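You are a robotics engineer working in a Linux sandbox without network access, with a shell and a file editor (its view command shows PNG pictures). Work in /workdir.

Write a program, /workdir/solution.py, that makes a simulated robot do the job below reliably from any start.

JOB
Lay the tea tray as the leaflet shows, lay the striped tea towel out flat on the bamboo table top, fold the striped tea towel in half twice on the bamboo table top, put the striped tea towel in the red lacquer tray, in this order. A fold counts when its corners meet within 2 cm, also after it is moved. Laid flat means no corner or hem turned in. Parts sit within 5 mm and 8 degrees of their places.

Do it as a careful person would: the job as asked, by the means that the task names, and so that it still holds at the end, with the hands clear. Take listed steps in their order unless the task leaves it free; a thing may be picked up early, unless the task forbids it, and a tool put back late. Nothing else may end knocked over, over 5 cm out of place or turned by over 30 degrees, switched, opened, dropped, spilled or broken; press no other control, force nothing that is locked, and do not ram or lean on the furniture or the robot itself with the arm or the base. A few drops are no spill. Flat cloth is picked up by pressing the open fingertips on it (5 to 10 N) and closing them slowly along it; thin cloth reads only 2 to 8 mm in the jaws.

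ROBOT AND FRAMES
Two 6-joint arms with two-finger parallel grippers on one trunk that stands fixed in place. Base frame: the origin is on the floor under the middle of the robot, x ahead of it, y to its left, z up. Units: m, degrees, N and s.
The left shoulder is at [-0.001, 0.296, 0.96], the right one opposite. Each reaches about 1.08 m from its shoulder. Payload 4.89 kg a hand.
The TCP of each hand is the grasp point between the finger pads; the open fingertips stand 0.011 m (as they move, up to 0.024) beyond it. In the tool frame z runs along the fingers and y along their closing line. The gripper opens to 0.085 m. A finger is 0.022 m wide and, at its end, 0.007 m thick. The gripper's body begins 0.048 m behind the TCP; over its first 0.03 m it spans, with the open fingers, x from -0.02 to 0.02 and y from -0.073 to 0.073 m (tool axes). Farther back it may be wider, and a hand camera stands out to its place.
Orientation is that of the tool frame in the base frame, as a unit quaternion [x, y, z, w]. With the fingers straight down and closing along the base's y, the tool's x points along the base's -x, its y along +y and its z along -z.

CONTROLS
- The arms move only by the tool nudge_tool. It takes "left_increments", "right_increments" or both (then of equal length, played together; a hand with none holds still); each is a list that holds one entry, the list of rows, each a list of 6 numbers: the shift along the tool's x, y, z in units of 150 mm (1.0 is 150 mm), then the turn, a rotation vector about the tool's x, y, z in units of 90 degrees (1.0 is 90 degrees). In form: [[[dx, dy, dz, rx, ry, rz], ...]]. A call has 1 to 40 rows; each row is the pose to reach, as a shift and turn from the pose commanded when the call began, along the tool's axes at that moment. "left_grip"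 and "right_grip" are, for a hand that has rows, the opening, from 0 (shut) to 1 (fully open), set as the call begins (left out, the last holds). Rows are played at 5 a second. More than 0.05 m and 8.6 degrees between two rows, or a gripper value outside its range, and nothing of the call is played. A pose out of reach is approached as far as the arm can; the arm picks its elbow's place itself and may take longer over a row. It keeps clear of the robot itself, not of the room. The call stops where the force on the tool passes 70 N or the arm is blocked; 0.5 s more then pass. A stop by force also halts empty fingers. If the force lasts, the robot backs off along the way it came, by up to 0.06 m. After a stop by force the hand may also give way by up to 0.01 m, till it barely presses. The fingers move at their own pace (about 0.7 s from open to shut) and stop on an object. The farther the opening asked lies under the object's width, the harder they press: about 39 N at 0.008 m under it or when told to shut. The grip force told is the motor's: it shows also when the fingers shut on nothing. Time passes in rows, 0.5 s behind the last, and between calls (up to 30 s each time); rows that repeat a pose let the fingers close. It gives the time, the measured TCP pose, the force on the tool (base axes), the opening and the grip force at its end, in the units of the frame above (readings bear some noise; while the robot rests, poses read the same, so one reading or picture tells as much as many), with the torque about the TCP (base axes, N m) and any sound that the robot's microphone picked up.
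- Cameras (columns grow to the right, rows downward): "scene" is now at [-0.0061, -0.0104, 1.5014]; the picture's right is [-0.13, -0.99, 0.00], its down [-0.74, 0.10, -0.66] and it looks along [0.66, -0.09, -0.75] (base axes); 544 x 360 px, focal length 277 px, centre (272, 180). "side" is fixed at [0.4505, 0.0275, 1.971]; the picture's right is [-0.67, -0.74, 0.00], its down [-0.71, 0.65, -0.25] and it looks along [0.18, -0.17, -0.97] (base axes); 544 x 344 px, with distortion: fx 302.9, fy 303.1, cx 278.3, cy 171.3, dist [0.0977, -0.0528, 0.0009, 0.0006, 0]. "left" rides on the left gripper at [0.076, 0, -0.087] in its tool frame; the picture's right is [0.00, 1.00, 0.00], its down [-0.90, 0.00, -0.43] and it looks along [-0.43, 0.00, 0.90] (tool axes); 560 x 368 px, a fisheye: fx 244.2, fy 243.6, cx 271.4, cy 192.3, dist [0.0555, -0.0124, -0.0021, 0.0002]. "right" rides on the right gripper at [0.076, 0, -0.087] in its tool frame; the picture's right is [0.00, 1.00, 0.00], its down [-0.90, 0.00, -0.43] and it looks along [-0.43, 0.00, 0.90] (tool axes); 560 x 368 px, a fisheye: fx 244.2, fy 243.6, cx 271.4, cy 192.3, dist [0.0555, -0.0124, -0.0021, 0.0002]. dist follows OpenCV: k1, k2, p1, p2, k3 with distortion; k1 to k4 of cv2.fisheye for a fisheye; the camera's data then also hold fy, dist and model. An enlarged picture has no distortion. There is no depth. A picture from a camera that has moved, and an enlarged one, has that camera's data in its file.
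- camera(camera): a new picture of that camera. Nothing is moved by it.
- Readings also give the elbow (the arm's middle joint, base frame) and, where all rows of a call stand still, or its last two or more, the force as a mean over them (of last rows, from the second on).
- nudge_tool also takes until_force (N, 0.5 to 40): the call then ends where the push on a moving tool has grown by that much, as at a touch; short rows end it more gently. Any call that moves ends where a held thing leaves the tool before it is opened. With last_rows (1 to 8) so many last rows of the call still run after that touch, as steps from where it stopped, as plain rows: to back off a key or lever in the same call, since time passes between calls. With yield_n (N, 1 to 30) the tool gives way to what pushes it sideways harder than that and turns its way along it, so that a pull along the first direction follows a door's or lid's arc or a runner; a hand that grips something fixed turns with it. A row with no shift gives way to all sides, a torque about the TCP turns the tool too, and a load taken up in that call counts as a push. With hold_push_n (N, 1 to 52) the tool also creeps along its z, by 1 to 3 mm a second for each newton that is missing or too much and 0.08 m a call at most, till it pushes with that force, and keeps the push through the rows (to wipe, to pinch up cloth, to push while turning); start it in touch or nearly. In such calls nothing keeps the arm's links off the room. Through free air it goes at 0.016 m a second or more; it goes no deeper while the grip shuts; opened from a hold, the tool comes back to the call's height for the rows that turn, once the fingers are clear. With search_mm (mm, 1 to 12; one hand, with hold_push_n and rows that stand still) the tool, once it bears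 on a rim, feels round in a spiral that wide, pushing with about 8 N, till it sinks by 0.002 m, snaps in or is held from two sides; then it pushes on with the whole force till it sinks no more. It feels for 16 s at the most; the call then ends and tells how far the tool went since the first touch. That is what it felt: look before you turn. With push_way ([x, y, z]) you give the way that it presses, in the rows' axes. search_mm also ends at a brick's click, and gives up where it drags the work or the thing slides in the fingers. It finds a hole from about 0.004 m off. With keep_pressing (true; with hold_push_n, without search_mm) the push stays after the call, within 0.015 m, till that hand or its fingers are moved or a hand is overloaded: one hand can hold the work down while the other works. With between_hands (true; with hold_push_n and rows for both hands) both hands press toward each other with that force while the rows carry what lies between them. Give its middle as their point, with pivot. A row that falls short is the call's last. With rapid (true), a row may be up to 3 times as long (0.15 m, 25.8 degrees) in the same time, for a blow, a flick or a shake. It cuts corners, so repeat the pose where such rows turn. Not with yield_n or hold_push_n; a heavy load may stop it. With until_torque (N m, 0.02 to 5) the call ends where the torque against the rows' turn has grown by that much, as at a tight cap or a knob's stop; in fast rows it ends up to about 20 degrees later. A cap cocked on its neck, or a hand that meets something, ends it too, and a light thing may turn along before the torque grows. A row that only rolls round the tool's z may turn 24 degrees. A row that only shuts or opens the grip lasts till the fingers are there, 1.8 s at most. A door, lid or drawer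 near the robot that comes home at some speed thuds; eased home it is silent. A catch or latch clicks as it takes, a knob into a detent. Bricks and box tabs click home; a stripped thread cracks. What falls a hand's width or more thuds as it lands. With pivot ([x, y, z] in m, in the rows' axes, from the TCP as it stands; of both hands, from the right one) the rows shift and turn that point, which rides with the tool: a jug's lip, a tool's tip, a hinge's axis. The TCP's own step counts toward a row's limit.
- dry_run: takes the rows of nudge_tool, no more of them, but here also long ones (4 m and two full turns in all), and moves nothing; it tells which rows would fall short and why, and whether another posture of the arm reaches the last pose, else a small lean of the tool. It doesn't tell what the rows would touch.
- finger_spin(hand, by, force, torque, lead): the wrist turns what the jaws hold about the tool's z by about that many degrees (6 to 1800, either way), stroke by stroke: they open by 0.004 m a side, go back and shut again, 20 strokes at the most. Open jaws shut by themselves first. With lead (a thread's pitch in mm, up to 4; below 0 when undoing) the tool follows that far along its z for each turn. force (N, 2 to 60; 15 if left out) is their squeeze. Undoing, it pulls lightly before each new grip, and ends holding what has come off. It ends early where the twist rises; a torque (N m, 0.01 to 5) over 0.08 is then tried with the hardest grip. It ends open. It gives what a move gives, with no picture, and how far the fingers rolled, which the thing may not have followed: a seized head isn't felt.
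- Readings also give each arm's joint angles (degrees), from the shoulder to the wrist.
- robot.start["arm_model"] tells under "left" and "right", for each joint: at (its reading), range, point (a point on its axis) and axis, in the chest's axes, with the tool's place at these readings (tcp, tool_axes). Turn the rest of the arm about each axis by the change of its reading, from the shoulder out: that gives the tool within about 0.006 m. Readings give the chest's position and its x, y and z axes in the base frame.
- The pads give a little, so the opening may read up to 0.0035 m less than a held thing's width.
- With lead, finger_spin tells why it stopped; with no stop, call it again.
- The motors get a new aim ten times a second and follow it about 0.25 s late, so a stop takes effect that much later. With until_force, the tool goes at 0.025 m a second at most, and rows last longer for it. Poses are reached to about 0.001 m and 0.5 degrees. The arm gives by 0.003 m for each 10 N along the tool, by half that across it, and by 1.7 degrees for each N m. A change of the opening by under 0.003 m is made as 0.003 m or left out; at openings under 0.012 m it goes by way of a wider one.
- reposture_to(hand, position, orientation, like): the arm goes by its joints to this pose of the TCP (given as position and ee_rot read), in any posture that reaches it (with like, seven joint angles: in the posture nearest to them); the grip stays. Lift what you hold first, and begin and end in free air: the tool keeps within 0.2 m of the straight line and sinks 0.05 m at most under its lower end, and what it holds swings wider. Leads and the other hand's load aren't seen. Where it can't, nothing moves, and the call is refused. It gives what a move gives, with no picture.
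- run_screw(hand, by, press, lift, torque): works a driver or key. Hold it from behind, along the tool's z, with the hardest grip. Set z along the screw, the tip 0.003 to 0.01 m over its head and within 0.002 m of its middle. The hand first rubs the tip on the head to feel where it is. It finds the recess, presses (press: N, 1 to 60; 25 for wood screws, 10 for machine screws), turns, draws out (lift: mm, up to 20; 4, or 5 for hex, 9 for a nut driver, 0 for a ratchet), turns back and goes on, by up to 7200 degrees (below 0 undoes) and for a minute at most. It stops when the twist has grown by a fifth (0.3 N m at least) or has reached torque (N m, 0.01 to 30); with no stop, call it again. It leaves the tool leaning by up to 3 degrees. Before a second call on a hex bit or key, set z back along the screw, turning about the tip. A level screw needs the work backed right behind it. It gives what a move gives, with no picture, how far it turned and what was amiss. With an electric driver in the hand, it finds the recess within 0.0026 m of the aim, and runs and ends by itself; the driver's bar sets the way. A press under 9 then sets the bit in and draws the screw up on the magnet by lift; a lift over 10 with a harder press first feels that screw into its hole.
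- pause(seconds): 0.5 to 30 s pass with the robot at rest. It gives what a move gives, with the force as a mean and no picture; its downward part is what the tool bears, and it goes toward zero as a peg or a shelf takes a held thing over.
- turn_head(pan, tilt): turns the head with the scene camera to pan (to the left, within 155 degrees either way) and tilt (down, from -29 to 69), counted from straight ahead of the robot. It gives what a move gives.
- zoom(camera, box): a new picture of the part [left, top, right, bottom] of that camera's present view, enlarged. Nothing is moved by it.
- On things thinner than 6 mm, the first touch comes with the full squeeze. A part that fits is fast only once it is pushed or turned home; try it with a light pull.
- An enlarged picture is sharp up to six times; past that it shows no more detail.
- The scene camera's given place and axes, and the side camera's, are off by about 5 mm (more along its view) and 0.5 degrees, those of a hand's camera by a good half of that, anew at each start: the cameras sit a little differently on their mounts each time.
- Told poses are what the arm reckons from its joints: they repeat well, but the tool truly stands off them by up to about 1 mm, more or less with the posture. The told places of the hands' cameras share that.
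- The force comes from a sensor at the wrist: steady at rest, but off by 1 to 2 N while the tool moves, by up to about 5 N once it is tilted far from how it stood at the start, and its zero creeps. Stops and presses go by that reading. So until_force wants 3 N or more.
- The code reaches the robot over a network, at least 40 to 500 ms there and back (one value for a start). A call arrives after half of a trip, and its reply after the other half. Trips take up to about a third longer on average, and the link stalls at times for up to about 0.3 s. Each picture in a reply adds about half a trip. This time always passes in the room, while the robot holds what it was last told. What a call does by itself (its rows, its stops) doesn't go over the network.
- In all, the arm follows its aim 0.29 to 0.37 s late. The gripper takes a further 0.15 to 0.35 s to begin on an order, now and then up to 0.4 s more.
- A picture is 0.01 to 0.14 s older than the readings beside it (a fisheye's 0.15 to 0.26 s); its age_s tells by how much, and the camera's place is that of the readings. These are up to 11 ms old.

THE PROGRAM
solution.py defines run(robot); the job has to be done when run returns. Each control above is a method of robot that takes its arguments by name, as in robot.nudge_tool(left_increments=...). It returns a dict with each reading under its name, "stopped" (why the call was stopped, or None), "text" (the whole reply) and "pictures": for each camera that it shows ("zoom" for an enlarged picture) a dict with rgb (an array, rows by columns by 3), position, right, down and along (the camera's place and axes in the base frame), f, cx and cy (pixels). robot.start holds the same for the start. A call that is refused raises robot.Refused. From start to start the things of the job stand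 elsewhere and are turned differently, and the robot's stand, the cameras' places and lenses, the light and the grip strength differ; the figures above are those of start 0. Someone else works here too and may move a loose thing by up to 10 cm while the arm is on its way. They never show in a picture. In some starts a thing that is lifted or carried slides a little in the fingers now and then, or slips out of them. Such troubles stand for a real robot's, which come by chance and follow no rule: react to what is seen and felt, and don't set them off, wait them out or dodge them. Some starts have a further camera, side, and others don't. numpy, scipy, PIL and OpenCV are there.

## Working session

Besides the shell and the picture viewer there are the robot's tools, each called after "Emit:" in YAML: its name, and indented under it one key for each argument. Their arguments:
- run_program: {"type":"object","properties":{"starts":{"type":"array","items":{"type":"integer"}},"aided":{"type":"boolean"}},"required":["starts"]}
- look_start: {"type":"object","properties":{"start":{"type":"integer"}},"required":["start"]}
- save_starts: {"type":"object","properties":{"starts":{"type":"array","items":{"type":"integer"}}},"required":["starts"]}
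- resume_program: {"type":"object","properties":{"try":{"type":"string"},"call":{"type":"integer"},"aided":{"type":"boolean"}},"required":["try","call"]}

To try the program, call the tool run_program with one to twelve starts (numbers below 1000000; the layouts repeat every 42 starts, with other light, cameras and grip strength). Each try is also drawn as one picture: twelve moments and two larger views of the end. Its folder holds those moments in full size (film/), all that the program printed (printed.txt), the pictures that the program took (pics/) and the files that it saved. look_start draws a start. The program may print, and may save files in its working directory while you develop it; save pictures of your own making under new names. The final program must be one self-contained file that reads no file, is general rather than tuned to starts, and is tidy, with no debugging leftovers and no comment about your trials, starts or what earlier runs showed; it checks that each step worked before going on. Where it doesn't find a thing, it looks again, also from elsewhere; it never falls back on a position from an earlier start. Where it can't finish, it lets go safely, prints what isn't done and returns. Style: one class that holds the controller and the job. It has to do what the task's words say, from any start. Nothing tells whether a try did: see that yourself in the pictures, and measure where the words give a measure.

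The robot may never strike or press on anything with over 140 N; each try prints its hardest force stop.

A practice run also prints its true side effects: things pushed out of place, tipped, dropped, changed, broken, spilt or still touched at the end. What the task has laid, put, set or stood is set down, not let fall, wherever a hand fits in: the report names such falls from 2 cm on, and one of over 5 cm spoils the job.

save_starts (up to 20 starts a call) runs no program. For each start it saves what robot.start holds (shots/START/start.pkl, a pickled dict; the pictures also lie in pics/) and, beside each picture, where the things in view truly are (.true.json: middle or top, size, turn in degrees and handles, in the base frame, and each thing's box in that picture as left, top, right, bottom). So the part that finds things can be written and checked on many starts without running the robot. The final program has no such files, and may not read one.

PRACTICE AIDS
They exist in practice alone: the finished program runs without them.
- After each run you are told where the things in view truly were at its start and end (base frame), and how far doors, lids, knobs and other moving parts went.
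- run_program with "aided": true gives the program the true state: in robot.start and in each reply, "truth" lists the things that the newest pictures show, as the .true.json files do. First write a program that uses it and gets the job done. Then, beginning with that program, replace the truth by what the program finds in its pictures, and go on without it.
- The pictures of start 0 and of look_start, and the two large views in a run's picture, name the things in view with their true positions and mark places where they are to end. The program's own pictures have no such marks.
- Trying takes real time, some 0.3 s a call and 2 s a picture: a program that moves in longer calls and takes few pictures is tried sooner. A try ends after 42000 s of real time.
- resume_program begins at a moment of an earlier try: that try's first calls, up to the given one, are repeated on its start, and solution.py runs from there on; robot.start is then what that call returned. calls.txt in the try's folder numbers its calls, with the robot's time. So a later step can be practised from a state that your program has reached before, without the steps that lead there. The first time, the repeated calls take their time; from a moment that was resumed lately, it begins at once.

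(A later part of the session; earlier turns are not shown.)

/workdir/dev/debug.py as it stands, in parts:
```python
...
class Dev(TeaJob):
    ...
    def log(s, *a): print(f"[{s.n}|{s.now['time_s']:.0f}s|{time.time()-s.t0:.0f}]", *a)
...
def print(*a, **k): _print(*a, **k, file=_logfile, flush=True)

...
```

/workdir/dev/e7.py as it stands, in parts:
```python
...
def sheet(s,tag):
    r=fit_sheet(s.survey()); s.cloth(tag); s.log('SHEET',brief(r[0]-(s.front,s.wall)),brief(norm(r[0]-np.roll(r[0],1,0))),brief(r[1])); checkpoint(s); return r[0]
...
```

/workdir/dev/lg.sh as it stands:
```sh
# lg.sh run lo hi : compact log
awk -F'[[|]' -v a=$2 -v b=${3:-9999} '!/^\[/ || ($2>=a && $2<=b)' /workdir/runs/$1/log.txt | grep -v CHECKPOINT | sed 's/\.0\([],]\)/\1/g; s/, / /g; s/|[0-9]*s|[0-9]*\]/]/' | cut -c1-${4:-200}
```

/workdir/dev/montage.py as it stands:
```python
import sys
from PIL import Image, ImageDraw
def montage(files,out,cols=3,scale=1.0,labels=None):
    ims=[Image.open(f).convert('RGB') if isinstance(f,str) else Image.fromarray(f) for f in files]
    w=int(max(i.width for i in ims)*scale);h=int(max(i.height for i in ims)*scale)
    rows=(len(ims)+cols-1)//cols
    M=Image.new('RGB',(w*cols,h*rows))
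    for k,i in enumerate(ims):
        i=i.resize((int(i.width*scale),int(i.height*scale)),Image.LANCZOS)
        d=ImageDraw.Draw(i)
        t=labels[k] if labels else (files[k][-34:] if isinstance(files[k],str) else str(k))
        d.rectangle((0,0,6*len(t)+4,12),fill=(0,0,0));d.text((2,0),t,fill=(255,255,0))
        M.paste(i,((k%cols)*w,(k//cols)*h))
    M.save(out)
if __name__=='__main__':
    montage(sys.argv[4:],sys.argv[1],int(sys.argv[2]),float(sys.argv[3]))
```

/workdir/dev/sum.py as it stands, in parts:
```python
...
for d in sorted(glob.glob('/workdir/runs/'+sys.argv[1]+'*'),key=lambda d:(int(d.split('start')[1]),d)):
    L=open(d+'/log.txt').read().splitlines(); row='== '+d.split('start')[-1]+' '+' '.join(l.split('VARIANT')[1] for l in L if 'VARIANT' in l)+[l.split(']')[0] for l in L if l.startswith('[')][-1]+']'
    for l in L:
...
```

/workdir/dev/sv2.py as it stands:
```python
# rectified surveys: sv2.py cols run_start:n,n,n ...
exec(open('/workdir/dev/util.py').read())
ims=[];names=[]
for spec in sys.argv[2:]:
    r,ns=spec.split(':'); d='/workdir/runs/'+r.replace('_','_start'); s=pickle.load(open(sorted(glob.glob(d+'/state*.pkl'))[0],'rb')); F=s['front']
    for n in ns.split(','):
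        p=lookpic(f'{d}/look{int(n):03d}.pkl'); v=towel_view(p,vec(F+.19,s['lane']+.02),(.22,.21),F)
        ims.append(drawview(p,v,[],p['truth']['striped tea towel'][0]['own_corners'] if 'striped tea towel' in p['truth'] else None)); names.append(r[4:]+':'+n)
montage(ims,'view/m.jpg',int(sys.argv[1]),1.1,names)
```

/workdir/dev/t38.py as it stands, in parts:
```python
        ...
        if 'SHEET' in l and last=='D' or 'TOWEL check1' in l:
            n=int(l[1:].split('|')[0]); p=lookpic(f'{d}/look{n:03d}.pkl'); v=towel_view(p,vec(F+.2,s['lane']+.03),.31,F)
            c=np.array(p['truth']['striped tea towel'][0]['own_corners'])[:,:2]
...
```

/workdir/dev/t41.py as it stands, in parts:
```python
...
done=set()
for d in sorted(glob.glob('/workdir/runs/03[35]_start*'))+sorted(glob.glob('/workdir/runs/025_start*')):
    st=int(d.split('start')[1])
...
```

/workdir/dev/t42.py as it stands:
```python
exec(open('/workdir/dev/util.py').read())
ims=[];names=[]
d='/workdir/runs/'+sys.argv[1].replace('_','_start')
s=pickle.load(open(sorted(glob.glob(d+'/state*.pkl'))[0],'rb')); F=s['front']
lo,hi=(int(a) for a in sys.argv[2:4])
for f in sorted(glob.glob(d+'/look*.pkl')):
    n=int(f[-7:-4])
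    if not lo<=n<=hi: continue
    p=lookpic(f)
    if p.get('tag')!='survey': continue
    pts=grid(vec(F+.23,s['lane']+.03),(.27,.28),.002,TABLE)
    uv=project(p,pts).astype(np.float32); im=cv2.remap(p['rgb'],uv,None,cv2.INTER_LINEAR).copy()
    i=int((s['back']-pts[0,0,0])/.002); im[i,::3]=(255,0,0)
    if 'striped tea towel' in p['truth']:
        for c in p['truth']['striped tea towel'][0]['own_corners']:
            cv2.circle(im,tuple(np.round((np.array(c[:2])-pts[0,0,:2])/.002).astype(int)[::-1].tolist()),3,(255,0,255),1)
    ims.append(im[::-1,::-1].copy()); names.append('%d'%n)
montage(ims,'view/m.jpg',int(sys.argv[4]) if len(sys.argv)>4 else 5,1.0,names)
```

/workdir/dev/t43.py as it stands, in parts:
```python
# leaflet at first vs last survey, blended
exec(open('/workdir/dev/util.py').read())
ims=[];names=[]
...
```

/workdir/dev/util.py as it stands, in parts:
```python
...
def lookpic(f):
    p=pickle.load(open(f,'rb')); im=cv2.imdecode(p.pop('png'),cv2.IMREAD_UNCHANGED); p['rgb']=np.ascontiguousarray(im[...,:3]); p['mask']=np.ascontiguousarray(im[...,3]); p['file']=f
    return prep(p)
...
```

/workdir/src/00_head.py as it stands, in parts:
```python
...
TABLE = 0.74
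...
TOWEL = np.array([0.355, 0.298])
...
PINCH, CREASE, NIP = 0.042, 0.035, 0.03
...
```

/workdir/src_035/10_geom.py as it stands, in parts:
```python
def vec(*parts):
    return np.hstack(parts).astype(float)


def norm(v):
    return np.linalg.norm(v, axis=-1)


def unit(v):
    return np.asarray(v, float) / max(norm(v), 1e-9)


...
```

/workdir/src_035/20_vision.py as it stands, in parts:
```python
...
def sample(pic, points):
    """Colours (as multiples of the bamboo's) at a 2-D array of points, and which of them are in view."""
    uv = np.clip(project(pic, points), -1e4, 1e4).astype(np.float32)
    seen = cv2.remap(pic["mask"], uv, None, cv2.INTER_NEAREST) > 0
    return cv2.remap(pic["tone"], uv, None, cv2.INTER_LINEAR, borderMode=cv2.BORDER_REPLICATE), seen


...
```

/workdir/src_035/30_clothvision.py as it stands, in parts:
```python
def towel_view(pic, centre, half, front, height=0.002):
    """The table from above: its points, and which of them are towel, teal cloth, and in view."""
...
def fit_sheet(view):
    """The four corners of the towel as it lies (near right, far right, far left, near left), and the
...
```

```bash
cd /workdir && python3 dev/sv2.py 3 035_21:149,158,173 035_26:145,160; sh dev/lg.sh 035_start21 149 173 260; sh dev/lg.sh 035_start26 145 160 260
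```

```text
[149] TOWEL check0 [[379 301 2] [23 304 1] [25 596 1] [367 567 24]] 0.98 0.764 [0 0.0853]
[149] SHEET True ([357 291 356 297] 0.0019 [3 2 12 6]) area 0.995
[155] stroke_out [[[0.35920000076293945 -0.38749998807907104] [0.7159000039100647 -0.38690000772476196] [0.7120000123977661 -0.09640000015497208] [0.3555999994277954 -0.0908999964594841]] np.int64(2) 0.0121] -> None
[158] TOWEL check0 [[411 334 2] [56 332 1] [57 624 1] [404 613 20]] 0.98 0.761 [0 0.0853]
[158] SHEET True ([363 293 354 298] 0.0045 [6 2 7 4]) area 1.010
[162] pinch {'left': [0.5687 -0.0831 0.7658 -88.7615 0 -0] 'right': [0.5742 -0.3387 0.7658 91.2385 -0 0]}  [0.0025 0.0025]
[164] TOWEL carry [[-74 308 36] [-62 328 7] [-69 619 42] [-41 584 38]] 0.11 0.952 [0.0025 0.0019]
[166] TOWEL carry [[42 300 1] [12 325 1] [43 618 2] [35 598 1]] 0.52 0.761 [0.0025 0.0015]
[168] TOWEL laid [[42 300 1] [12 325 1] [43 618 2] [35 598 1]] 0.52 0.761 [0.0025 0.0015]
[168]    tips [[199 577 9] [200 324 11]] [[0.9 0.4 2.7] [-2.8 -0.3 2.3]]
[173] TOWEL check1 [[42 300 1] [12 325 1] [43 618 2] [35 598 1]] 0.52 0.755 [0.0223 0.0849]
[173] SHEET False ([184 290 177 322] 0.0056 [25 1 1 7]) area 1.041
Taking the towel anew: the fold came out uneven.
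[173] put_towel_down [] -> None
Taking the towel anew: the fingers missed the towel's end.
Traceback (most recent call last):
  File "solution.py" line 1795 in run
    s.work(); s.log('END')
    ~~~~~~^^
  File "solution.py" line 1654 in work
    step()
    ~~~~^^
  File "solution.py" line 1640 in put_towel_away
    return self.put_in_tray(self.second_fold(self.first_fold(self.spread_towel(lying))))
                                                             ~~~~~~~~~~~~~~~~~^^^^^^^
  File "solution.py" line 1348 in spread_towel
    sheet = lies_as(view TOWEL 0.012 0.035)
  File "solution.py" line 1774 in lies_as
    if time.time()-S.t0>LIMIT and size.prod()>.1: raise KeyError('time')
                                                  ^^^^^^^^^^^^^^^^^^^^^^
KeyError: 'time'

[145] TOWEL check0 [[14 598 1] [363 602 18] [383 318 1] [28 304 4]] 0.99 0.758 [0 0.085]
[145] SHEET True ([366 293 355 295] 0.0092 [1 1 1 4]) area 1.009
[149] pinch {'left': [0.7228 -0.0636 0.7658 -86.2091 0 -0] 'right': [0.7395 -0.3168 0.7658 93.7909 -0 0]}  [0.0025 0.0025]
[151] TOWEL carry [[-60 636 75] [-43 609 41] [-53 319 35] [-58 343 35]] 0.12 0.952 [0.0025 0.0025]
[153] TOWEL carry [[63 631 1] [44 616 1] [39 320 6] [39 337 7]] 0.51 0.767 [0.0025 0.0025]
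[155] TOWEL laid [[63 631 1] [44 616 1] [39 320 6] [39 337 7]] 0.51 0.767 [0.0025 0.0025]
[155]    tips [[200 589 11] [200 336 11]] [[-1.5 -0.4 1.6] [1.1 0.5 1]]
[160] TOWEL check1 [[63 631 1] [44 616 1] [39 320 6] [38 337 7]] 0.54 0.761 [0.0223 0.0853]
[160] SHEET False ([179 298 178 317] 0.0033 [3 1 5 20]) area 1.042
Taking the towel anew: the fold came out uneven.
[160] put_towel_down [] -> None
Taking the towel anew: the towel came to lie untidily in the tray.
Traceback (most recent call last):
  File "solution.py" line 1795 in run
    s.work(); s.log('END')
    ~~~~~~^^
  File "solution.py" line 1654 in work
    step()
    ~~~~^^
  File "solution.py" line 1640 in put_towel_away
    return self.put_in_tray(self.second_fold(self.first_fold(self.spread_towel(lying))))
                                                             ~~~~~~~~~~~~~~~~~^^^^^^^
  File "solution.py" line 1348 in spread_towel
    sheet = lies_as(view TOWEL 0.012 0.035)
  File "solution.py" line 1774 in lies_as
    if time.time()-S.t0>LIMIT and size.prod()>.1: raise KeyError('time')
                                                  ^^^^^^^^^^^^^^^^^^^^^^
KeyError: 'time'
```

View /workdir/view/m.jpg

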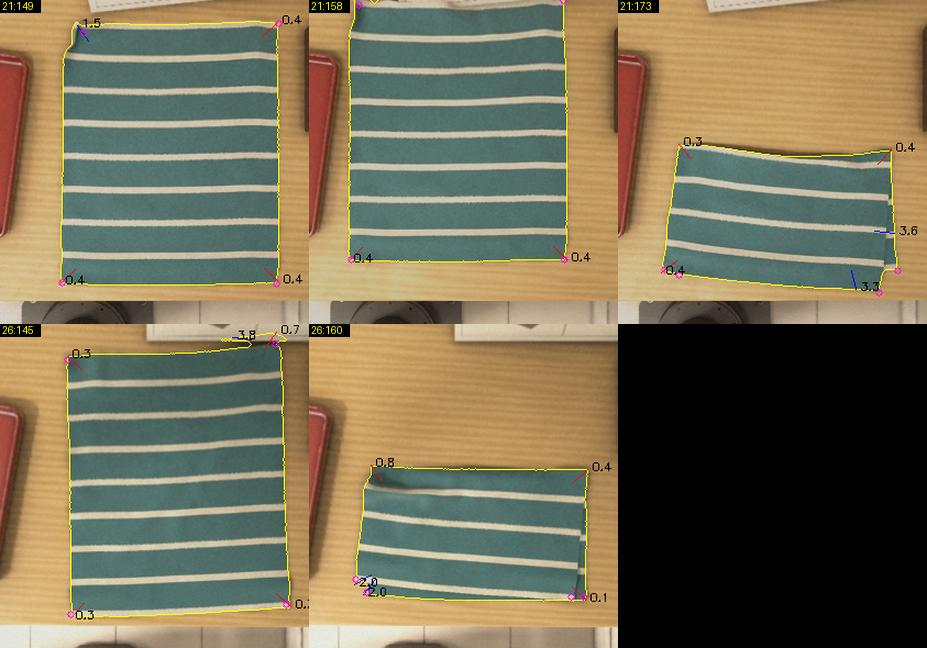

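```bash
cd /workdir && cat > dev/t44.py <<'E'
exec(open('/workdir/dev/util.py').read())
import re,ast
def stripe_middle(pic,sheet):
    out=[]
    for a,b,inw in ((sheet[3],sheet[2],unit(sheet[0]-sheet[3])),(sheet[0],sheet[1],unit(sheet[3]-sheet[0]))):
        way=unit(b-a); mid=(a+b)/2
        s=np.arange(-.0666,.0666,.0005)
        pts=mid+s[:,None,None]*way+np.arange(.01,.031,.002)[:,None]*inw
        tone,_=sample(pic,np.dstack([pts,np.full(pts.shape[:2],TABLE+.002)]))
        prof=tone[...,0].mean(1)
        ph=np.angle(((prof-prof.mean())*np.exp(2j*np.pi*s/(TOWEL[0]/8))).sum())/2/np.pi*TOWEL[0]/8
        out.append(ph)
    return out
for d in sorted(glob.glob('/workdir/runs/03[35]_start*')):
    L=open(d+'/log.txt').read().split('\n')
    for i,l in enumerate(L):
        m=re.match(r'\[(\d+)\|.*SHEET True .*area',l)
        if not m or 'check0' not in L[i-1] or ' pinch ' not in L[i+1]: continue
        n=int(m[1]); s=pickle.load(open(f'{d}/state{n:03d}.pkl','rb')); F=s['front']
        p=lookpic(f'{d}/look{n:03d}.pkl'); v=towel_view(p,vec(F+.2,s['lane']+.03),.31,F); sheet,_=fit_sheet(v)
        c=np.array(p['truth']['striped tea towel'][0]['own_corners']); own=[int(norm(c[:,:2]-q).argmin()) for q in sheet]; c=c[own]
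        tm=[]
        for a,b in ((3,2),(0,1)):
            way=unit(sheet[b]-sheet[a])
            est=[e for e,k in ((c[a,:2]+.1775*way,a),(c[b,:2]-.1775*way,b)) if own[k]!=1 and c[k,2]<TABLE+.006] or [(c[a,:2]+c[b,:2])/2]
            tm.append(((sheet[a]+sheet[b])/2-np.mean(est,0))@way)
        ph=stripe_middle(p,sheet)
        car=[x for x in L[i+2:i+5] if 'TOWEL carry' in x]
        z=np.array(ast.literal_eval(re.search(r'\[\[.*\]\]',car[0])[0]))[own,2] if car else np.zeros(4)
        print(d[-12:].replace('start',''),n,'outline err L,R',np.round(1000*np.array(tm),1),'stripe-true',np.round(1000*(np.array(tm)+ph),1),'own',own,'dz near-far L,R',z[3]-z[2],z[0]-z[1], 'far %.3f back %.3f'%(sheet[:,0].max()-F,s['back']-F))
E
python3 dev/t44.py
```

```text
(no output)
```

```bash
cd /workdir && grep -n -B1 -A3 "SHEET True" runs/035_start26/log.txt | head -12 | cut -c1-150
```

```text
54-[145|334s|954] TOWEL check0 [[14, 598, 1], [363, 602, 18], [383, 318, 1], [28, 304, 4]] 0.99 0.758 [0.0, 0.085]
55:[145|334s|954] SHEET True ([366.0, 293.0, 355.0, 295.0], 0.0092, [1.0, 1.0, 1.0, 4.0]) area 1.009
56-[145|334s|954] CHECKPOINT 145 
57-[149|347s|991] pinch {'left': [0.7228, -0.0636, 0.7658, -86.2091, 0.0, -0.0], 'right': [0.7395, -0.3168, 0.7658, 93.7909, -0.0, 0.0]}  [0.0025, 0.0
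58-[151|352s|1023] TOWEL carry [[-60, 636, 75], [-43, 609, 41], [-53, 319, 35], [-58, 343, 35]] 0.12 0.952 [0.0025, 0.0025]
--
145-[290|705s|2901] TOWEL check0 [[29, 306, 6], [382, 332, 1], [364, 620, 1], [11, 598, 1]] 0.99 0.749 [0.0, 0.0853]
146:[290|705s|2901] SHEET True ([358.0, 290.0, 352.0, 298.0], 0.0018, [5.0, 2.0, 1.0, 3.0]) area 0.997
147-[290|705s|2901] CHECKPOINT 290 
148-[294|721s|2955] pinch {'left': [0.7182, -0.0553, 0.7658, -86.4685, 0.0, -0.0], 'right': [0.7338, -0.309, 0.7658, 93.5315, -0.0, 0.0]}  [0.0025, 0.
149-[296|726s|2984] TOWEL carry [[-75, 317, 35], [-68, 337, 35], [-52, 615, 35], [-55, 609, 33]] 0.09 0.948 [0.0025, 0.0025]
--
```

```bash
cd /workdir && sed -i "s/L=open(d+'\/log.txt').read().split('\\\\n')/L=[x for x in open(d+'\/log.txt').read().split('\\\\n') if 'CHECKPOINT' not in x]+['']*5/" dev/t44.py && python3 dev/t44.py
```

```text
/033_11 192 outline err L,R [ 0.9 -1.2] stripe-true [ 0.8 -4. ] own [2, 3, 0, 1] dz near-far L,R 0 1 far 0.382 back 0.421
/033_12 153 outline err L,R [-3.4 -4.5] stripe-true [0.9 2.2] own [3, 2, 1, 0] dz near-far L,R 2 -2 far 0.375 back 0.422
/033_12 254 outline err L,R [-5.5 -4.2] stripe-true [3.1 1.5] own [0, 1, 2, 3] dz near-far L,R 0 18 far 0.377 back 0.422
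/033_14 168 outline err L,R [-2.8 -0.2] stripe-true [-5.1 -3.2] own [2, 3, 0, 1] dz near-far L,R -2 -1 far 0.381 back 0.428
/033_15 153 outline err L,R [-2.4 -1.7] stripe-true [2.7 3.9] own [3, 2, 1, 0] dz near-far L,R -1 -9 far 0.382 back 0.449
/033_18 162 outline err L,R [-0.3 -2. ] stripe-true [-3.1 -5. ] own [2, 3, 0, 1] dz near-far L,R 6 4 far 0.376 back 0.413
/033_18 237 outline err L,R [2.1 1.4] stripe-true [-0.7  6.1] own [2, 3, 0, 1] dz near-far L,R 7 -5 far 0.371 back 0.413
s/033_2 195 outline err L,R [-2.2 -2.2] stripe-true [-4.2 -5. ] own [2, 3, 0, 1] dz near-far L,R 2 4 far 0.368 back 0.430
/033_21 131 outline err L,R [-4.4 -2.3] stripe-true [-4.4 -3.8] own [1, 0, 3, 2] dz near-far L,R 21 1 far 0.382 back 0.396
/033_21 244 outline err L,R [-0.2  0.6] stripe-true [-2.  -1.8] own [2, 3, 0, 1] dz near-far L,R -2 -2 far 0.382 back 0.396
/033_24 315 outline err L,R [-1.   3.8] stripe-true [-2.8  1.5] own [2, 3, 0, 1] dz near-far L,R 296 286 far 0.379 back 0.450
/033_24 359 outline err L,R [-1.9 -3.3] stripe-true [3.6 2.8] own [3, 2, 1, 0] dz near-far L,R -2 -2 far 0.383 back 0.450
/033_29 174 outline err L,R [-3.4  0.3] stripe-true [-6.8 -5.6] own [2, 3, 0, 1] dz near-far L,R 3 3 far 0.381 back 0.423
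/033_31 190 outline err L,R [-1.5 -0.5] stripe-true [-4.1 -5.1] own [2, 3, 0, 1] dz near-far L,R 3 6 far 0.374 back 0.434
s/033_6 193 outline err L,R [-1.1 -1.8] stripe-true [-4.7 -4.5] own [2, 3, 0, 1] dz near-far L,R 2 2 far 0.382 back 0.398
s/033_6 290 outline err L,R [-1.  -0.7] stripe-true [-3.3 -1.2] own [1, 0, 3, 2] dz near-far L,R 1 1 far 0.380 back 0.398
s/035_0 207 outline err L,R [-1.5 -0.7] stripe-true [-2.6 -3.4] own [2, 3, 0, 1] dz near-far L,R -3 2 far 0.382 back 0.450
/035_10 164 outline err L,R [-6.  -4.8] stripe-true [-8.2 -8.2] own [2, 3, 0, 1] dz near-far L,R 1 2 far 0.361 back 0.421
/035_10 365 outline err L,R [-2.2  3. ] stripe-true [-4.2  5.1] own [2, 3, 0, 1] dz near-far L,R 243 274 far 0.406 back 0.421
/035_13 179 outline err L,R [-0.5 -0. ] stripe-true [-2. -3.] own [2, 3, 0, 1] dz near-far L,R 0 2 far 0.382 back 0.411
/035_13 408 outline err L,R [4.6 1.2] stripe-true [ 2.3 -1.2] own [2, 3, 0, 1] dz near-far L,R -3 -2 far 0.383 back 0.411
/035_17 336 outline err L,R [-2.4 10.1] stripe-true [ 3.4 18.1] own [0, 1, 2, 3] dz near-far L,R 295 286 far 0.402 back 0.436
/035_19 154 outline err L,R [-5.1 -0.1] stripe-true [-1.1  8.1] own [3, 2, 1, 0] dz near-far L,R 289 290 far 0.374 back 0.452
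/035_19 200 outline err L,R [-6.7 -2.3] stripe-true [-9.3 -5.2] own [2, 3, 0, 1] dz near-far L,R 0 2 far 0.380 back 0.452
/035_19 401 outline err L,R [-5.4 -2.2] stripe-true [1.1 2.5] own [0, 1, 2, 3] dz near-far L,R -2 -3 far 0.382 back 0.452
/035_21 158 outline err L,R [-3.3  4.1] stripe-true [-6.4 -3.4] own [1, 0, 3, 2] dz near-far L,R 4 -29 far 0.419 back 0.396
/035_21 344 outline err L,R [-0.6  3.4] stripe-true [-7.  -1.7] own [1, 0, 3, 2] dz near-far L,R 303 296 far 0.423 back 0.396
/035_21 388 outline err L,R [-0.2  0.6] stripe-true [5.3 3.9] own [0, 1, 2, 3] dz near-far L,R -4 2 far 0.386 back 0.396
/035_26 145 outline err L,R [-5.1  0.2] stripe-true [1.8 1. ] own [3, 2, 1, 0] dz near-far L,R 34 0 far 0.389 back 0.389
/035_26 290 outline err L,R [-5.6 -5.8] stripe-true [ 2.9 -0.2] own [0, 1, 2, 3] dz near-far L,R -2 0 far 0.378 back 0.389
/035_29 376 outline err L,R [-9.2  3.2] stripe-true [-12.    1.6] own [2, 3, 0, 1] dz near-far L,R 310 288 far 0.373 back 0.420
s/035_3 160 outline err L,R [-2.9 -3.8] stripe-true [-4.4 -5.8] own [2, 3, 0, 1] dz near-far L,R 0 0 far 0.379 back 0.440
s/035_3 356 outline err L,R [-1.7 -1.3] stripe-true [3.3 3.4] own [3, 2, 1, 0] dz near-far L,R 285 297 far 0.380 back 0.440
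s/035_3 402 outline err L,R [-6.3 -5.3] stripe-true [-7.4 -7.6] own [2, 3, 0, 1] dz near-far L,R 0 -4 far 0.379 back 0.440
s/035_5 197 outline err L,R [-2.8 -3.1] stripe-true [-5.1 -5.8] own [2, 3, 0, 1] dz near-far L,R 0 4 far 0.379 back 0.395
s/035_5 366 outline err L,R [-3.2  3.7] stripe-true [ 2.2 11.3] own [0, 1, 2, 3] dz near-far L,R 10 -11 far 0.377 back 0.395
s/035_8 149 outline err L,R [-1.2 -1.9] stripe-true [5.2 4.8] own [3, 2, 1, 0] dz near-far L,R -4 -6 far 0.376 back 0.412
```

```bash
cd /workdir
python3 dev/t42.py 035_24 0 999 6; grep -v "TOWEL\|CHECKP\|tips\|hang_taut\|pinch" runs/035_start24/log.txt | awk -F'[][|]' '$2>=95 || $2==""' | cut -c1-120 | head -70
```

```text
[95|220s|340] find_red_tray [] -> [[0.5298, 0.181], 2.9357]
[97|223s|344] SHEET False ([100.0, 223.0, 201.0, 164.0], 0.0178, [2.0, 1.0, 23.0, 2.0]) area 0.253
[101|239s|447] take_ends ['view'] -> True
[104|250s|533] STOP stopped in row 33 (left hand): the held thing left the tool; the commanded pose is now the measured 
Taking the towel anew: the towel has left the fingers.
[111|272s|631] put_towel_down [] -> None
[113|276s|638] find_red_tray [] -> [[0.5293, 0.1806], 3.0529]
[115|279s|643] SHEET False ([48.0, 341.0, 143.0, 392.0], 0.0377, [26.0, 0.0, 34.0, 31.0]) area 0.284
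[119|293s|698] take_outermost ['view', 20, 0.01] -> right
[126|313s|801] put_towel_down [] -> None
[128|316s|806] SHEET False ([190.0, 177.0, 143.0, 383.0], 0.0325, [46.0, 4.0, 10.0, 28.0]) area 0.289
[132|331s|875] take_outermost ['view', 135, 0.035] -> right
[139|351s|961] take_outermost ['view', 45, 0.035] -> right
[146|372s|1074] take_outermost ['view', -45, 0.035] -> right
[154|395s|1208] put_towel_down [] -> None
[156|398s|1213] SHEET False ([136.0, 285.0, 142.0, 297.0], 0.035, [26.0, 20.0, 15.0, 4.0]) area 0.370
[160|409s|1246] take_outermost ['view', 20, 0.01] -> right
[167|429s|1365] put_towel_down [] -> None
[169|432s|1371] SHEET False ([334.0, 183.0, 197.0, 225.0], 0.0154, [18.0, 2.0, 18.0, 1.0]) area 0.398
[173|449s|1482] take_ends ['view'] -> True
[181|467s|1644] lay_doubled [] -> None
[184|475s|1658] SHEET False ([254.0, 228.0, 280.0, 592.0], 0.0397, [5.0, 2.0, 1.0, 184.0]) area 0.540
[188|489s|1721] take_short_edge ['view'] -> {'left': -0.0, 'right': 133.4263}
[196|508s|1871] draw_over_edge [{'left': -0.0, 'right': 133.4263}] -> None
[199|517s|1891] SHEET False ([350.0, 240.0, 360.0, 228.0], 0.0093, [4.0, 6.0, 17.0, 10.0]) area 0.786
[203|535s|1987] take_ends ['view'] -> True
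[211|553s|2136] lay_doubled [] -> None
[214|561s|2151] SHEET False ([291.0, 283.0, 45.0, 449.0], 0.0218, [50.0, 4.0, 0.0, 5.0]) area 0.467
[218|578s|2252] take_short_edge ['view'] -> {'left': 0.0, 'right': 100.3492}
[226|597s|2385] draw_over_edge [{'left': 0.0, 'right': 100.3492}] -> None
[229|605s|2397] SHEET False ([304.0, 249.0, 356.0, 268.0], 0.0085, [3.0, 7.0, 18.0, 6.0]) area 0.808
[233|622s|2494] take_edge [{'left': [[0.3925, -0.0348], [0.1004, -0.9949], [0.9949, 0.1004]], 'right': [[0.4362, -0.2971
[248|654s|2678] lay_flat [{'left': -90.0, 'right': 90.0}] -> None
[251|661s|2691] SHEET False ([356.0, 263.0, 353.0, 266.0], 0.0024, [4.0, 1.0, 1.0, 2.0]) area 0.896
[255|678s|2775] take_ends ['view'] -> True
[263|696s|2882] lay_doubled [] -> None
[266|704s|2894] SHEET False ([242.0, 149.0, 195.0, 402.0], 0.0166, [25.0, 1.0, 2.0, 3.0]) area 0.471
[270|720s|2965] take_short_edge ['view'] -> {'left': 0.0, 'right': 102.782}
[278|738s|3090] draw_over_edge [{'left': 0.0, 'right': 102.782}] -> None
[281|747s|3102] SHEET False ([311.0, 243.0, 353.0, 267.0], 0.0081, [1.0, 10.0, 17.0, 6.0]) area 0.804
[285|764s|3181] take_edge [{'left': [[0.3916, -0.0486], [0.1302, -0.9915], [0.9915, 0.1302]], 'right': [[0.4379, -0.3137
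[300|796s|3367] lay_flat [{'left': -90.0, 'right': 90.0}] -> None
[303|802s|3378] SHEET False ([355.0, 260.0, 358.0, 267.0], 0.0023, [3.0, 0.0, 0.0, 4.0]) area 0.898
[307|820s|3451] take_ends ['view'] -> True
[315|838s|3557] lay_doubled [] -> None
[318|846s|3569] SHEET False ([238.0, 151.0, 204.0, 408.0], 0.0187, [22.0, 1.0, 2.0, 1.0]) area 0.478
[322|862s|3643] take_short_edge ['view'] -> {'left': 0.0, 'right': 108.3718}
[330|880s|3756] draw_over_edge [{'left': 0.0, 'right': 108.3718}] -> None
[333|888s|3768] SHEET False ([314.0, 250.0, 357.0, 243.0], 0.0078, [5.0, 5.0, 2.0, 4.0]) area 0.790
[337|907s|3870] take_ends ['view'] -> True
[345|926s|4006] lay_doubled [] -> None
[348|934s|4018] SHEET False ([245.0, 127.0, 229.0, 417.0], 0.0143, [14.0, 5.0, 4.0, 1.0]) area 0.497
[352|950s|4111] take_short_edge ['view'] -> {'right': -0.0, 'left': -118.2172}
[360|968s|4273] draw_over_edge [{'right': -0.0, 'left': -118.2172}] -> None
[363|975s|4288] SHEET False ([357.0, 252.0, 348.0, 139.0], 0.0077, [9.0, 5.0, 7.0, 3.0]) area 0.646
[372|1002s|4441] take_ends ['view'] -> True
[380|1020s|4613] lay_doubled [] -> None
[383|1028s|4626] SHEET False ([257.0, 95.0, 292.0, 478.0], 0.0159, [0.0, 2.0, 1.0, 38.0]) area 0.528
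[387|1044s|4717] take_short_edge ['view'] -> {'right': 0.0, 'left': -109.2784}
[395|1062s|4840] draw_over_edge [{'right': 0.0, 'left': -109.2784}] -> None
[398|1070s|4854] SHEET False ([360.0, 280.0, 348.0, 297.0], 0.003, [11.0, 1.0, 6.0, 4.0]) area 0.973
Traceback (most recent call last):
  File "solution.py", line 1795, in run
    s.work(); s.log('END')
    ~~~~~~^^
  File "solution.py", line 1654, in work
    step()
    ~~~~^^
  File "solution.py", line 1640, in put_towel_away
    return self.put_in_tray(self.second_fold(self.first_fold(self.spread_towel(lying))))
```

View /workdir/view/m.jpg

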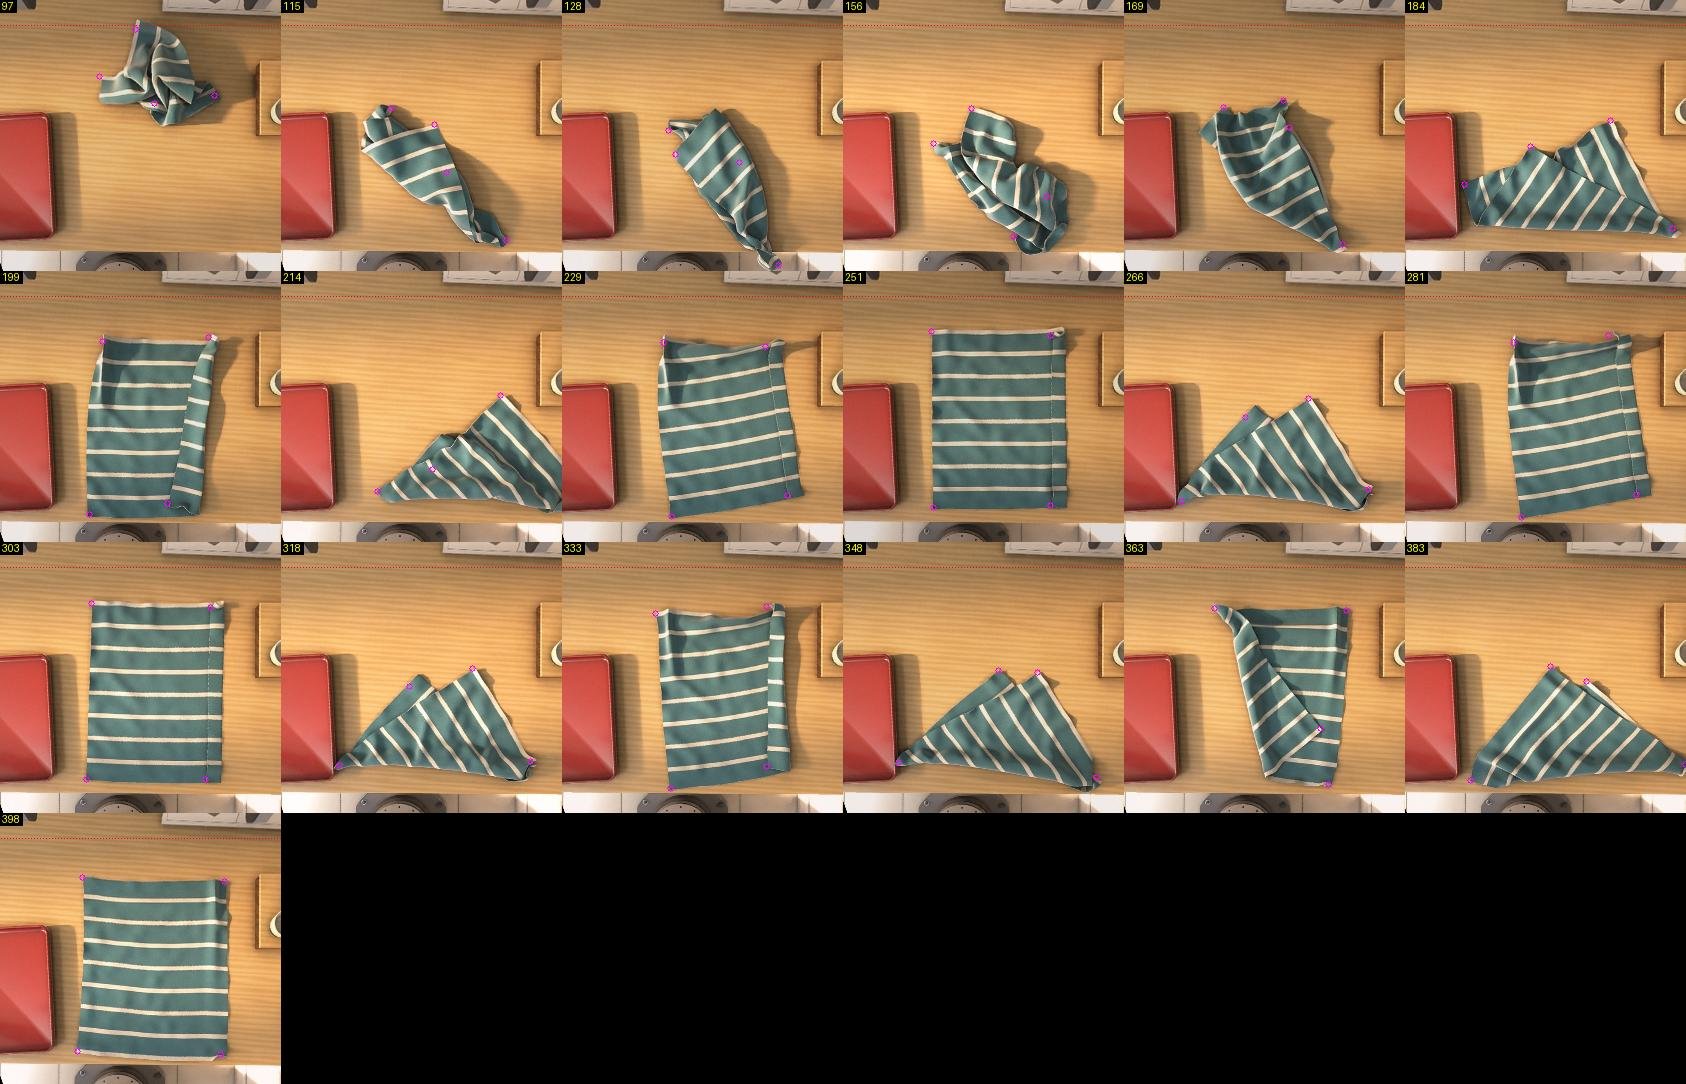

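```bash
cd /workdir
python3 dev/t42.py 035_17 0 999 6; grep -v "TOWEL\|CHECKP\|tips\|hang_taut\|pinch" runs/035_start17/log.txt | awk -F'[][|]' '$2>=95' | sed 's/|[0-9]*s|[0-9]*//; s/\.0,/,/g' | cut -c1-90 | grep -v "take_edge\|^ " | head -60
```

```text
[95] find_red_tray [] -> [[0.7911, 0.1449], -11.8887]
[97] SHEET False ([97, 239, 172, 167.0], 0.0151, [5, 13, 25, 12.0]) area 0.240
[101] take_ends ['view'] -> True
[109] lay_doubled [] -> None
[112] SHEET False ([245, 318, 226, 269.0], 0.0402, [4, 12, 22, 10.0]) area 0.655
[112] take_short_edge ['view'] -> None
[116] take_outermost ['view', 20, 0.01] -> right
[123] put_towel_down [] -> None
[125] SHEET False ([300, 181, 161, 132.0], 0.0209, [22, 42, 3, 12.0]) area 0.299
[129] take_outermost ['view', 135, 0.035] -> right
[136] take_outermost ['view', 45, 0.035] -> right
[144] put_towel_down [] -> None
[146] SHEET False ([148, 227, 127, 291.0], 0.021, [32, 28, 32, 8.0]) area 0.289
[150] take_outermost ['view', 20, 0.01] -> right
[157] put_towel_down [] -> None
[159] SHEET False ([109, 248, 140, 154.0], 0.0111, [18, 18, 5, 8.0]) area 0.211
[163] take_outermost ['view', 135, 0.035] -> right
[171] put_towel_down [] -> None
[173] SHEET False ([134, 91, 202, 252.0], 0.021, [15, 6, 6, 62.0]) area 0.202
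[177] take_outermost ['view', 20, 0.01] -> right
[184] put_towel_down [] -> None
[186] SHEET False ([162, 344, 138, 287.0], 0.0112, [8, 29, 4, 29.0]) area 0.344
[190] take_ends ['view'] -> True
[198] lay_doubled [] -> None
[201] SHEET False ([224, 325, 193, 326.0], 0.0153, [16, 22, 9, 1.0]) area 0.641
[201] take_short_edge ['view'] -> None
[206] take_outermost ['view', 20, 0.01] -> left
[213] put_towel_down [] -> None
[216] SHEET False ([228, 475, 191, 131.0], 0.029, [6, 48, 60, 3.0]) area 0.331
[220] take_outermost ['view', 135, 0.035] -> right
[228] put_towel_down [] -> None
[230] SHEET False ([179, 364, 117, 252.0], 0.0333, [10, 61, 27, 19.0]) area 0.313
[234] take_outermost ['view', 20, 0.01] -> right
[241] put_towel_down [] -> None
[243] SHEET False ([255, 406, 166, 113.0], 0.0262, [6, 2, 55, 6.0]) area 0.354
[247] take_outermost ['view', 135, 0.035] -> right
[254] take_outermost ['view', 45, 0.035] -> right
[262] put_towel_down [] -> None
[264] SHEET False ([273, 137, 224, 133.0], 0.0273, [29, 31, 38, 11.0]) area 0.276
[268] take_outermost ['view', 20, 0.01] -> right
[275] put_towel_down [] -> None
[277] SHEET False ([161, 220, 207, 364.0], 0.0143, [19, 1, 35, 15.0]) area 0.384
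[281] take_ends ['view'] -> True
[289] lay_doubled [] -> None
[292] SHEET False ([260, 271, 144, 309.0], 0.0173, [8, 25, 2, 13.0]) area 0.526
[296] take_short_edge ['view'] -> {'left': 0, 'right': 112.9417}
[304] draw_over_edge [{'left': 0, 'right': 112.9417}] -> None
[307] SHEET False ([301, 232, 317, 266.0], 0.0154, [12, 1, 22, 8.0]) area 0.726
[326] lay_flat [{'left': -90, 'right': 90.0}] -> None
[329] SHEET True ([348, 287, 357, 299.0], 0.0044, [3, 14, 2, 5.0]) area 0.980
[334] stroke_out [[[0.5583999752998352, -0.34119999408721924], [0.9053999781608582, -0.322
[336] SHEET True ([346, 288, 354, 299.0], 0.0055, [3, 14, 4, 4.0]) area 0.979
[348] draw_over_edge [{'left': -90, 'right': 90.0}] -> None
[351] SHEET False ([327, 296, 325, 293.0], 0.0029, [15, 1, 1, 3.0]) area 0.911
[370] lay_flat [{'left': -90, 'right': 90.0}] -> None
[373] SHEET True ([356, 294, 358, 298.0], 0.0025, [13, 4, 1, 3.0]) area 1.004
```

View /workdir/view/m.jpg

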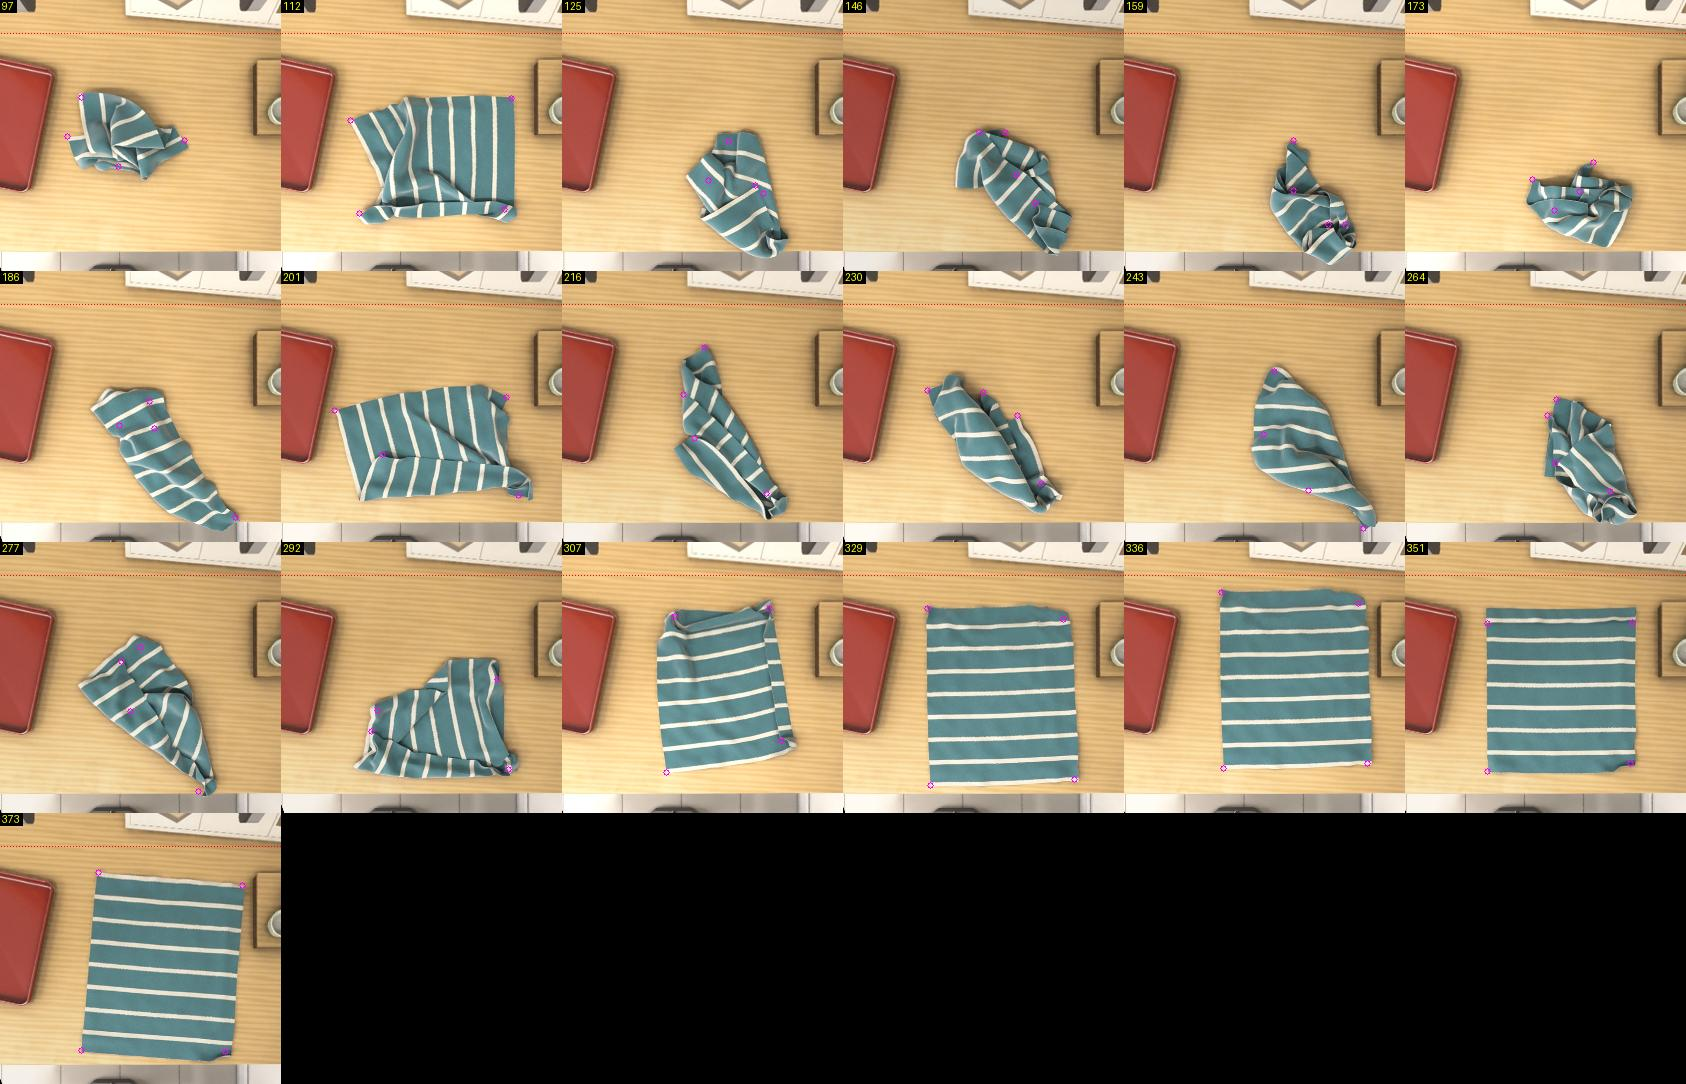

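```bash
cd /workdir
grep "TOWEL\|SHEET\|Taking\|STOP\|SHORT" runs/035_start5/log.txt | awk -F'[][|]' '($2>=378 && $2<=420)' | sed 's/|[0-9]*s|[0-9]*//; s/\.0,/,/g' | cut -c1-130; echo; grep "TOWEL\|SHEET\|Taking\|STOP\|SHORT\|tips\|NIP" runs/035_start21/log.txt | awk -F'[][|]' '($2>=400)' | sed 's/|[0-9]*s|[0-9]*//; s/\.0,/,/g' | cut -c1-150; for r in runs/035_start*; do echo $r $(grep -h "TOWEL faces" $r/log.txt | sed 's/.*\(\[[0-9., ]*\]\)$/\1/' | tr '\n' ' ') $(grep -c "NIP right" $r/log.txt); done
```

```text
[381] TOWEL check1 [[43, 308, 17], [40, 306, 11], [39, 599, 1], [48, 594, 16]] 0.51 0.757 [0.0224, 0.0848]
[381] SHEET True ([177, 300, 178, 298.0], 0.0015, [3, 1, 2, 3.0]) area 1.018
[390] TOWEL check1 [[35, 574, 15], [33, 576, 10], [319, 574, 1], [315, 564, 15]] 0.5 0.755 [0.0852, 0.0848]
[390] SHEET True ([301, 174, 291, 176.0], 0.0017, [1, 3, 3, 5.0]) area 0.992
[399] TOWEL check1 [[-8, 575, 16], [-10, 577, 11], [284, 572, 1], [279, 562, 15]] 0.51 0.756 [0.0852, 0.0848]
[399] SHEET True ([296, 175, 296, 177.0], 0.0148, [1, 2, 2, 12.0]) area 0.993
[408] TOWEL check1 [[-18, 580, -6], [-19, 579, -10], [274, 579, 1], [269, 569, 15]] 0.5 0.755 [0.0852, 0.0848]
[408] SHEET True ([286, 176, 287, 177.0], 0.0147, [3, 1, 3, 13.0]) area 0.963
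[417] TOWEL check1 [[-19, 578, -6], [-20, 577, -10], [274, 579, 1], [269, 569, 15]] 0.5 0.755 [0.0852, 0.0848]
[417] SHEET True ([286, 175, 286, 177.0], 0.0146, [1, 1, 3, 14.0]) area 0.963

[403] TOWEL check1 [[38, 300, 2], [36, 304, 1], [41, 600, 1], [40, 593, 5]] 0.51 0.756 [0.0223, 0.0853]
[403] SHEET True ([174, 292, 175, 307.0], 0.0027, [8, 1, 8, 6.0]) area 1.004
[412] TOWEL check1 [[32, 590, 1], [36, 592, 1], [328, 556, 1], [321, 557, 6]] 0.5 0.756 [0.0853, 0.0853]
[412] SHEET True ([294, 175, 306, 173.0], 0.0029, [2, 10, 4, 7.0]) area 0.998
[421] TOWEL check1 [[-15, 574, 2], [-11, 577, 1], [284, 557, 1], [276, 558, 5]] 0.5 0.756 [0.0853, 0.0853]
[421] SHEET True ([288, 174, 301, 175.0], 0.0143, [2, 10, 5, 12.0]) area 0.976
[433] NIP right 0.0
[434] TOWEL pinched [[-17, 572, 22], [-10, 573, 19], [276, 553, 1], [266, 555, 5]] 0.48 0.762 [0.0025, 0.0]
[434]    tips [[-12, 561, 6.0], [4, 422, 2.0]] [[-1.2, -1.7, 3.3], [0.4, -1.1, 2.6]]
[436] TOWEL faces [[-17, 572, 22], [-10, 573, 19], [276, 553, 1], [266, 555, 5]] 0.48 0.762 [0.0025, 0.0]
[436]    tips [[-12, 561, 6.0], [4, 422, 2.0]] [[-1.2, -1.7, 3.3], [0.4, -1.1, 2.6]]
[448] TOWEL check0 [[7, 370, 3], [7, 375, 1], [149, 496, 1], [159, 528, 6]] 0.37 0.779 [0.0499, 0.0853]
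[448] SHEET False ([118, 320, 191, 251.0], 0.0267, [8, 1, 51, 9.0]) area 0.373
[469] TOWEL check0 [[179, 458, 1], [235, 415, 2], [147, 471, 21], [92, 391, 28]] 0.27 0.798 [0.0499, 0.0853]
[469] SHEET False ([240, 108, 183, 192.0], 0.0138, [26, 16, 31, 16.0]) area 0.274
runs/035_start0 [0.0029, 0.0029] 0
runs/035_start10 [0.0024, 0.0029] 0
runs/035_start13 [0.0029, 0.0024] [0.0033, 0.0024] 0
runs/035_start17 0
runs/035_start19 [0.0029, 0.0029] [0.0024, 0.0031] 0
runs/035_start21 [0.0025, 0.0] 1
runs/035_start24 0
runs/035_start26 [0.0029, 0.0025] 0
runs/035_start29 0
runs/035_start3 [0.0024, 0.0024] [0.0027, 0.0024] 0
runs/035_start5 [0.0024, 0.0024] 0
runs/035_start8 [0.0027, 0.0024] 0
```

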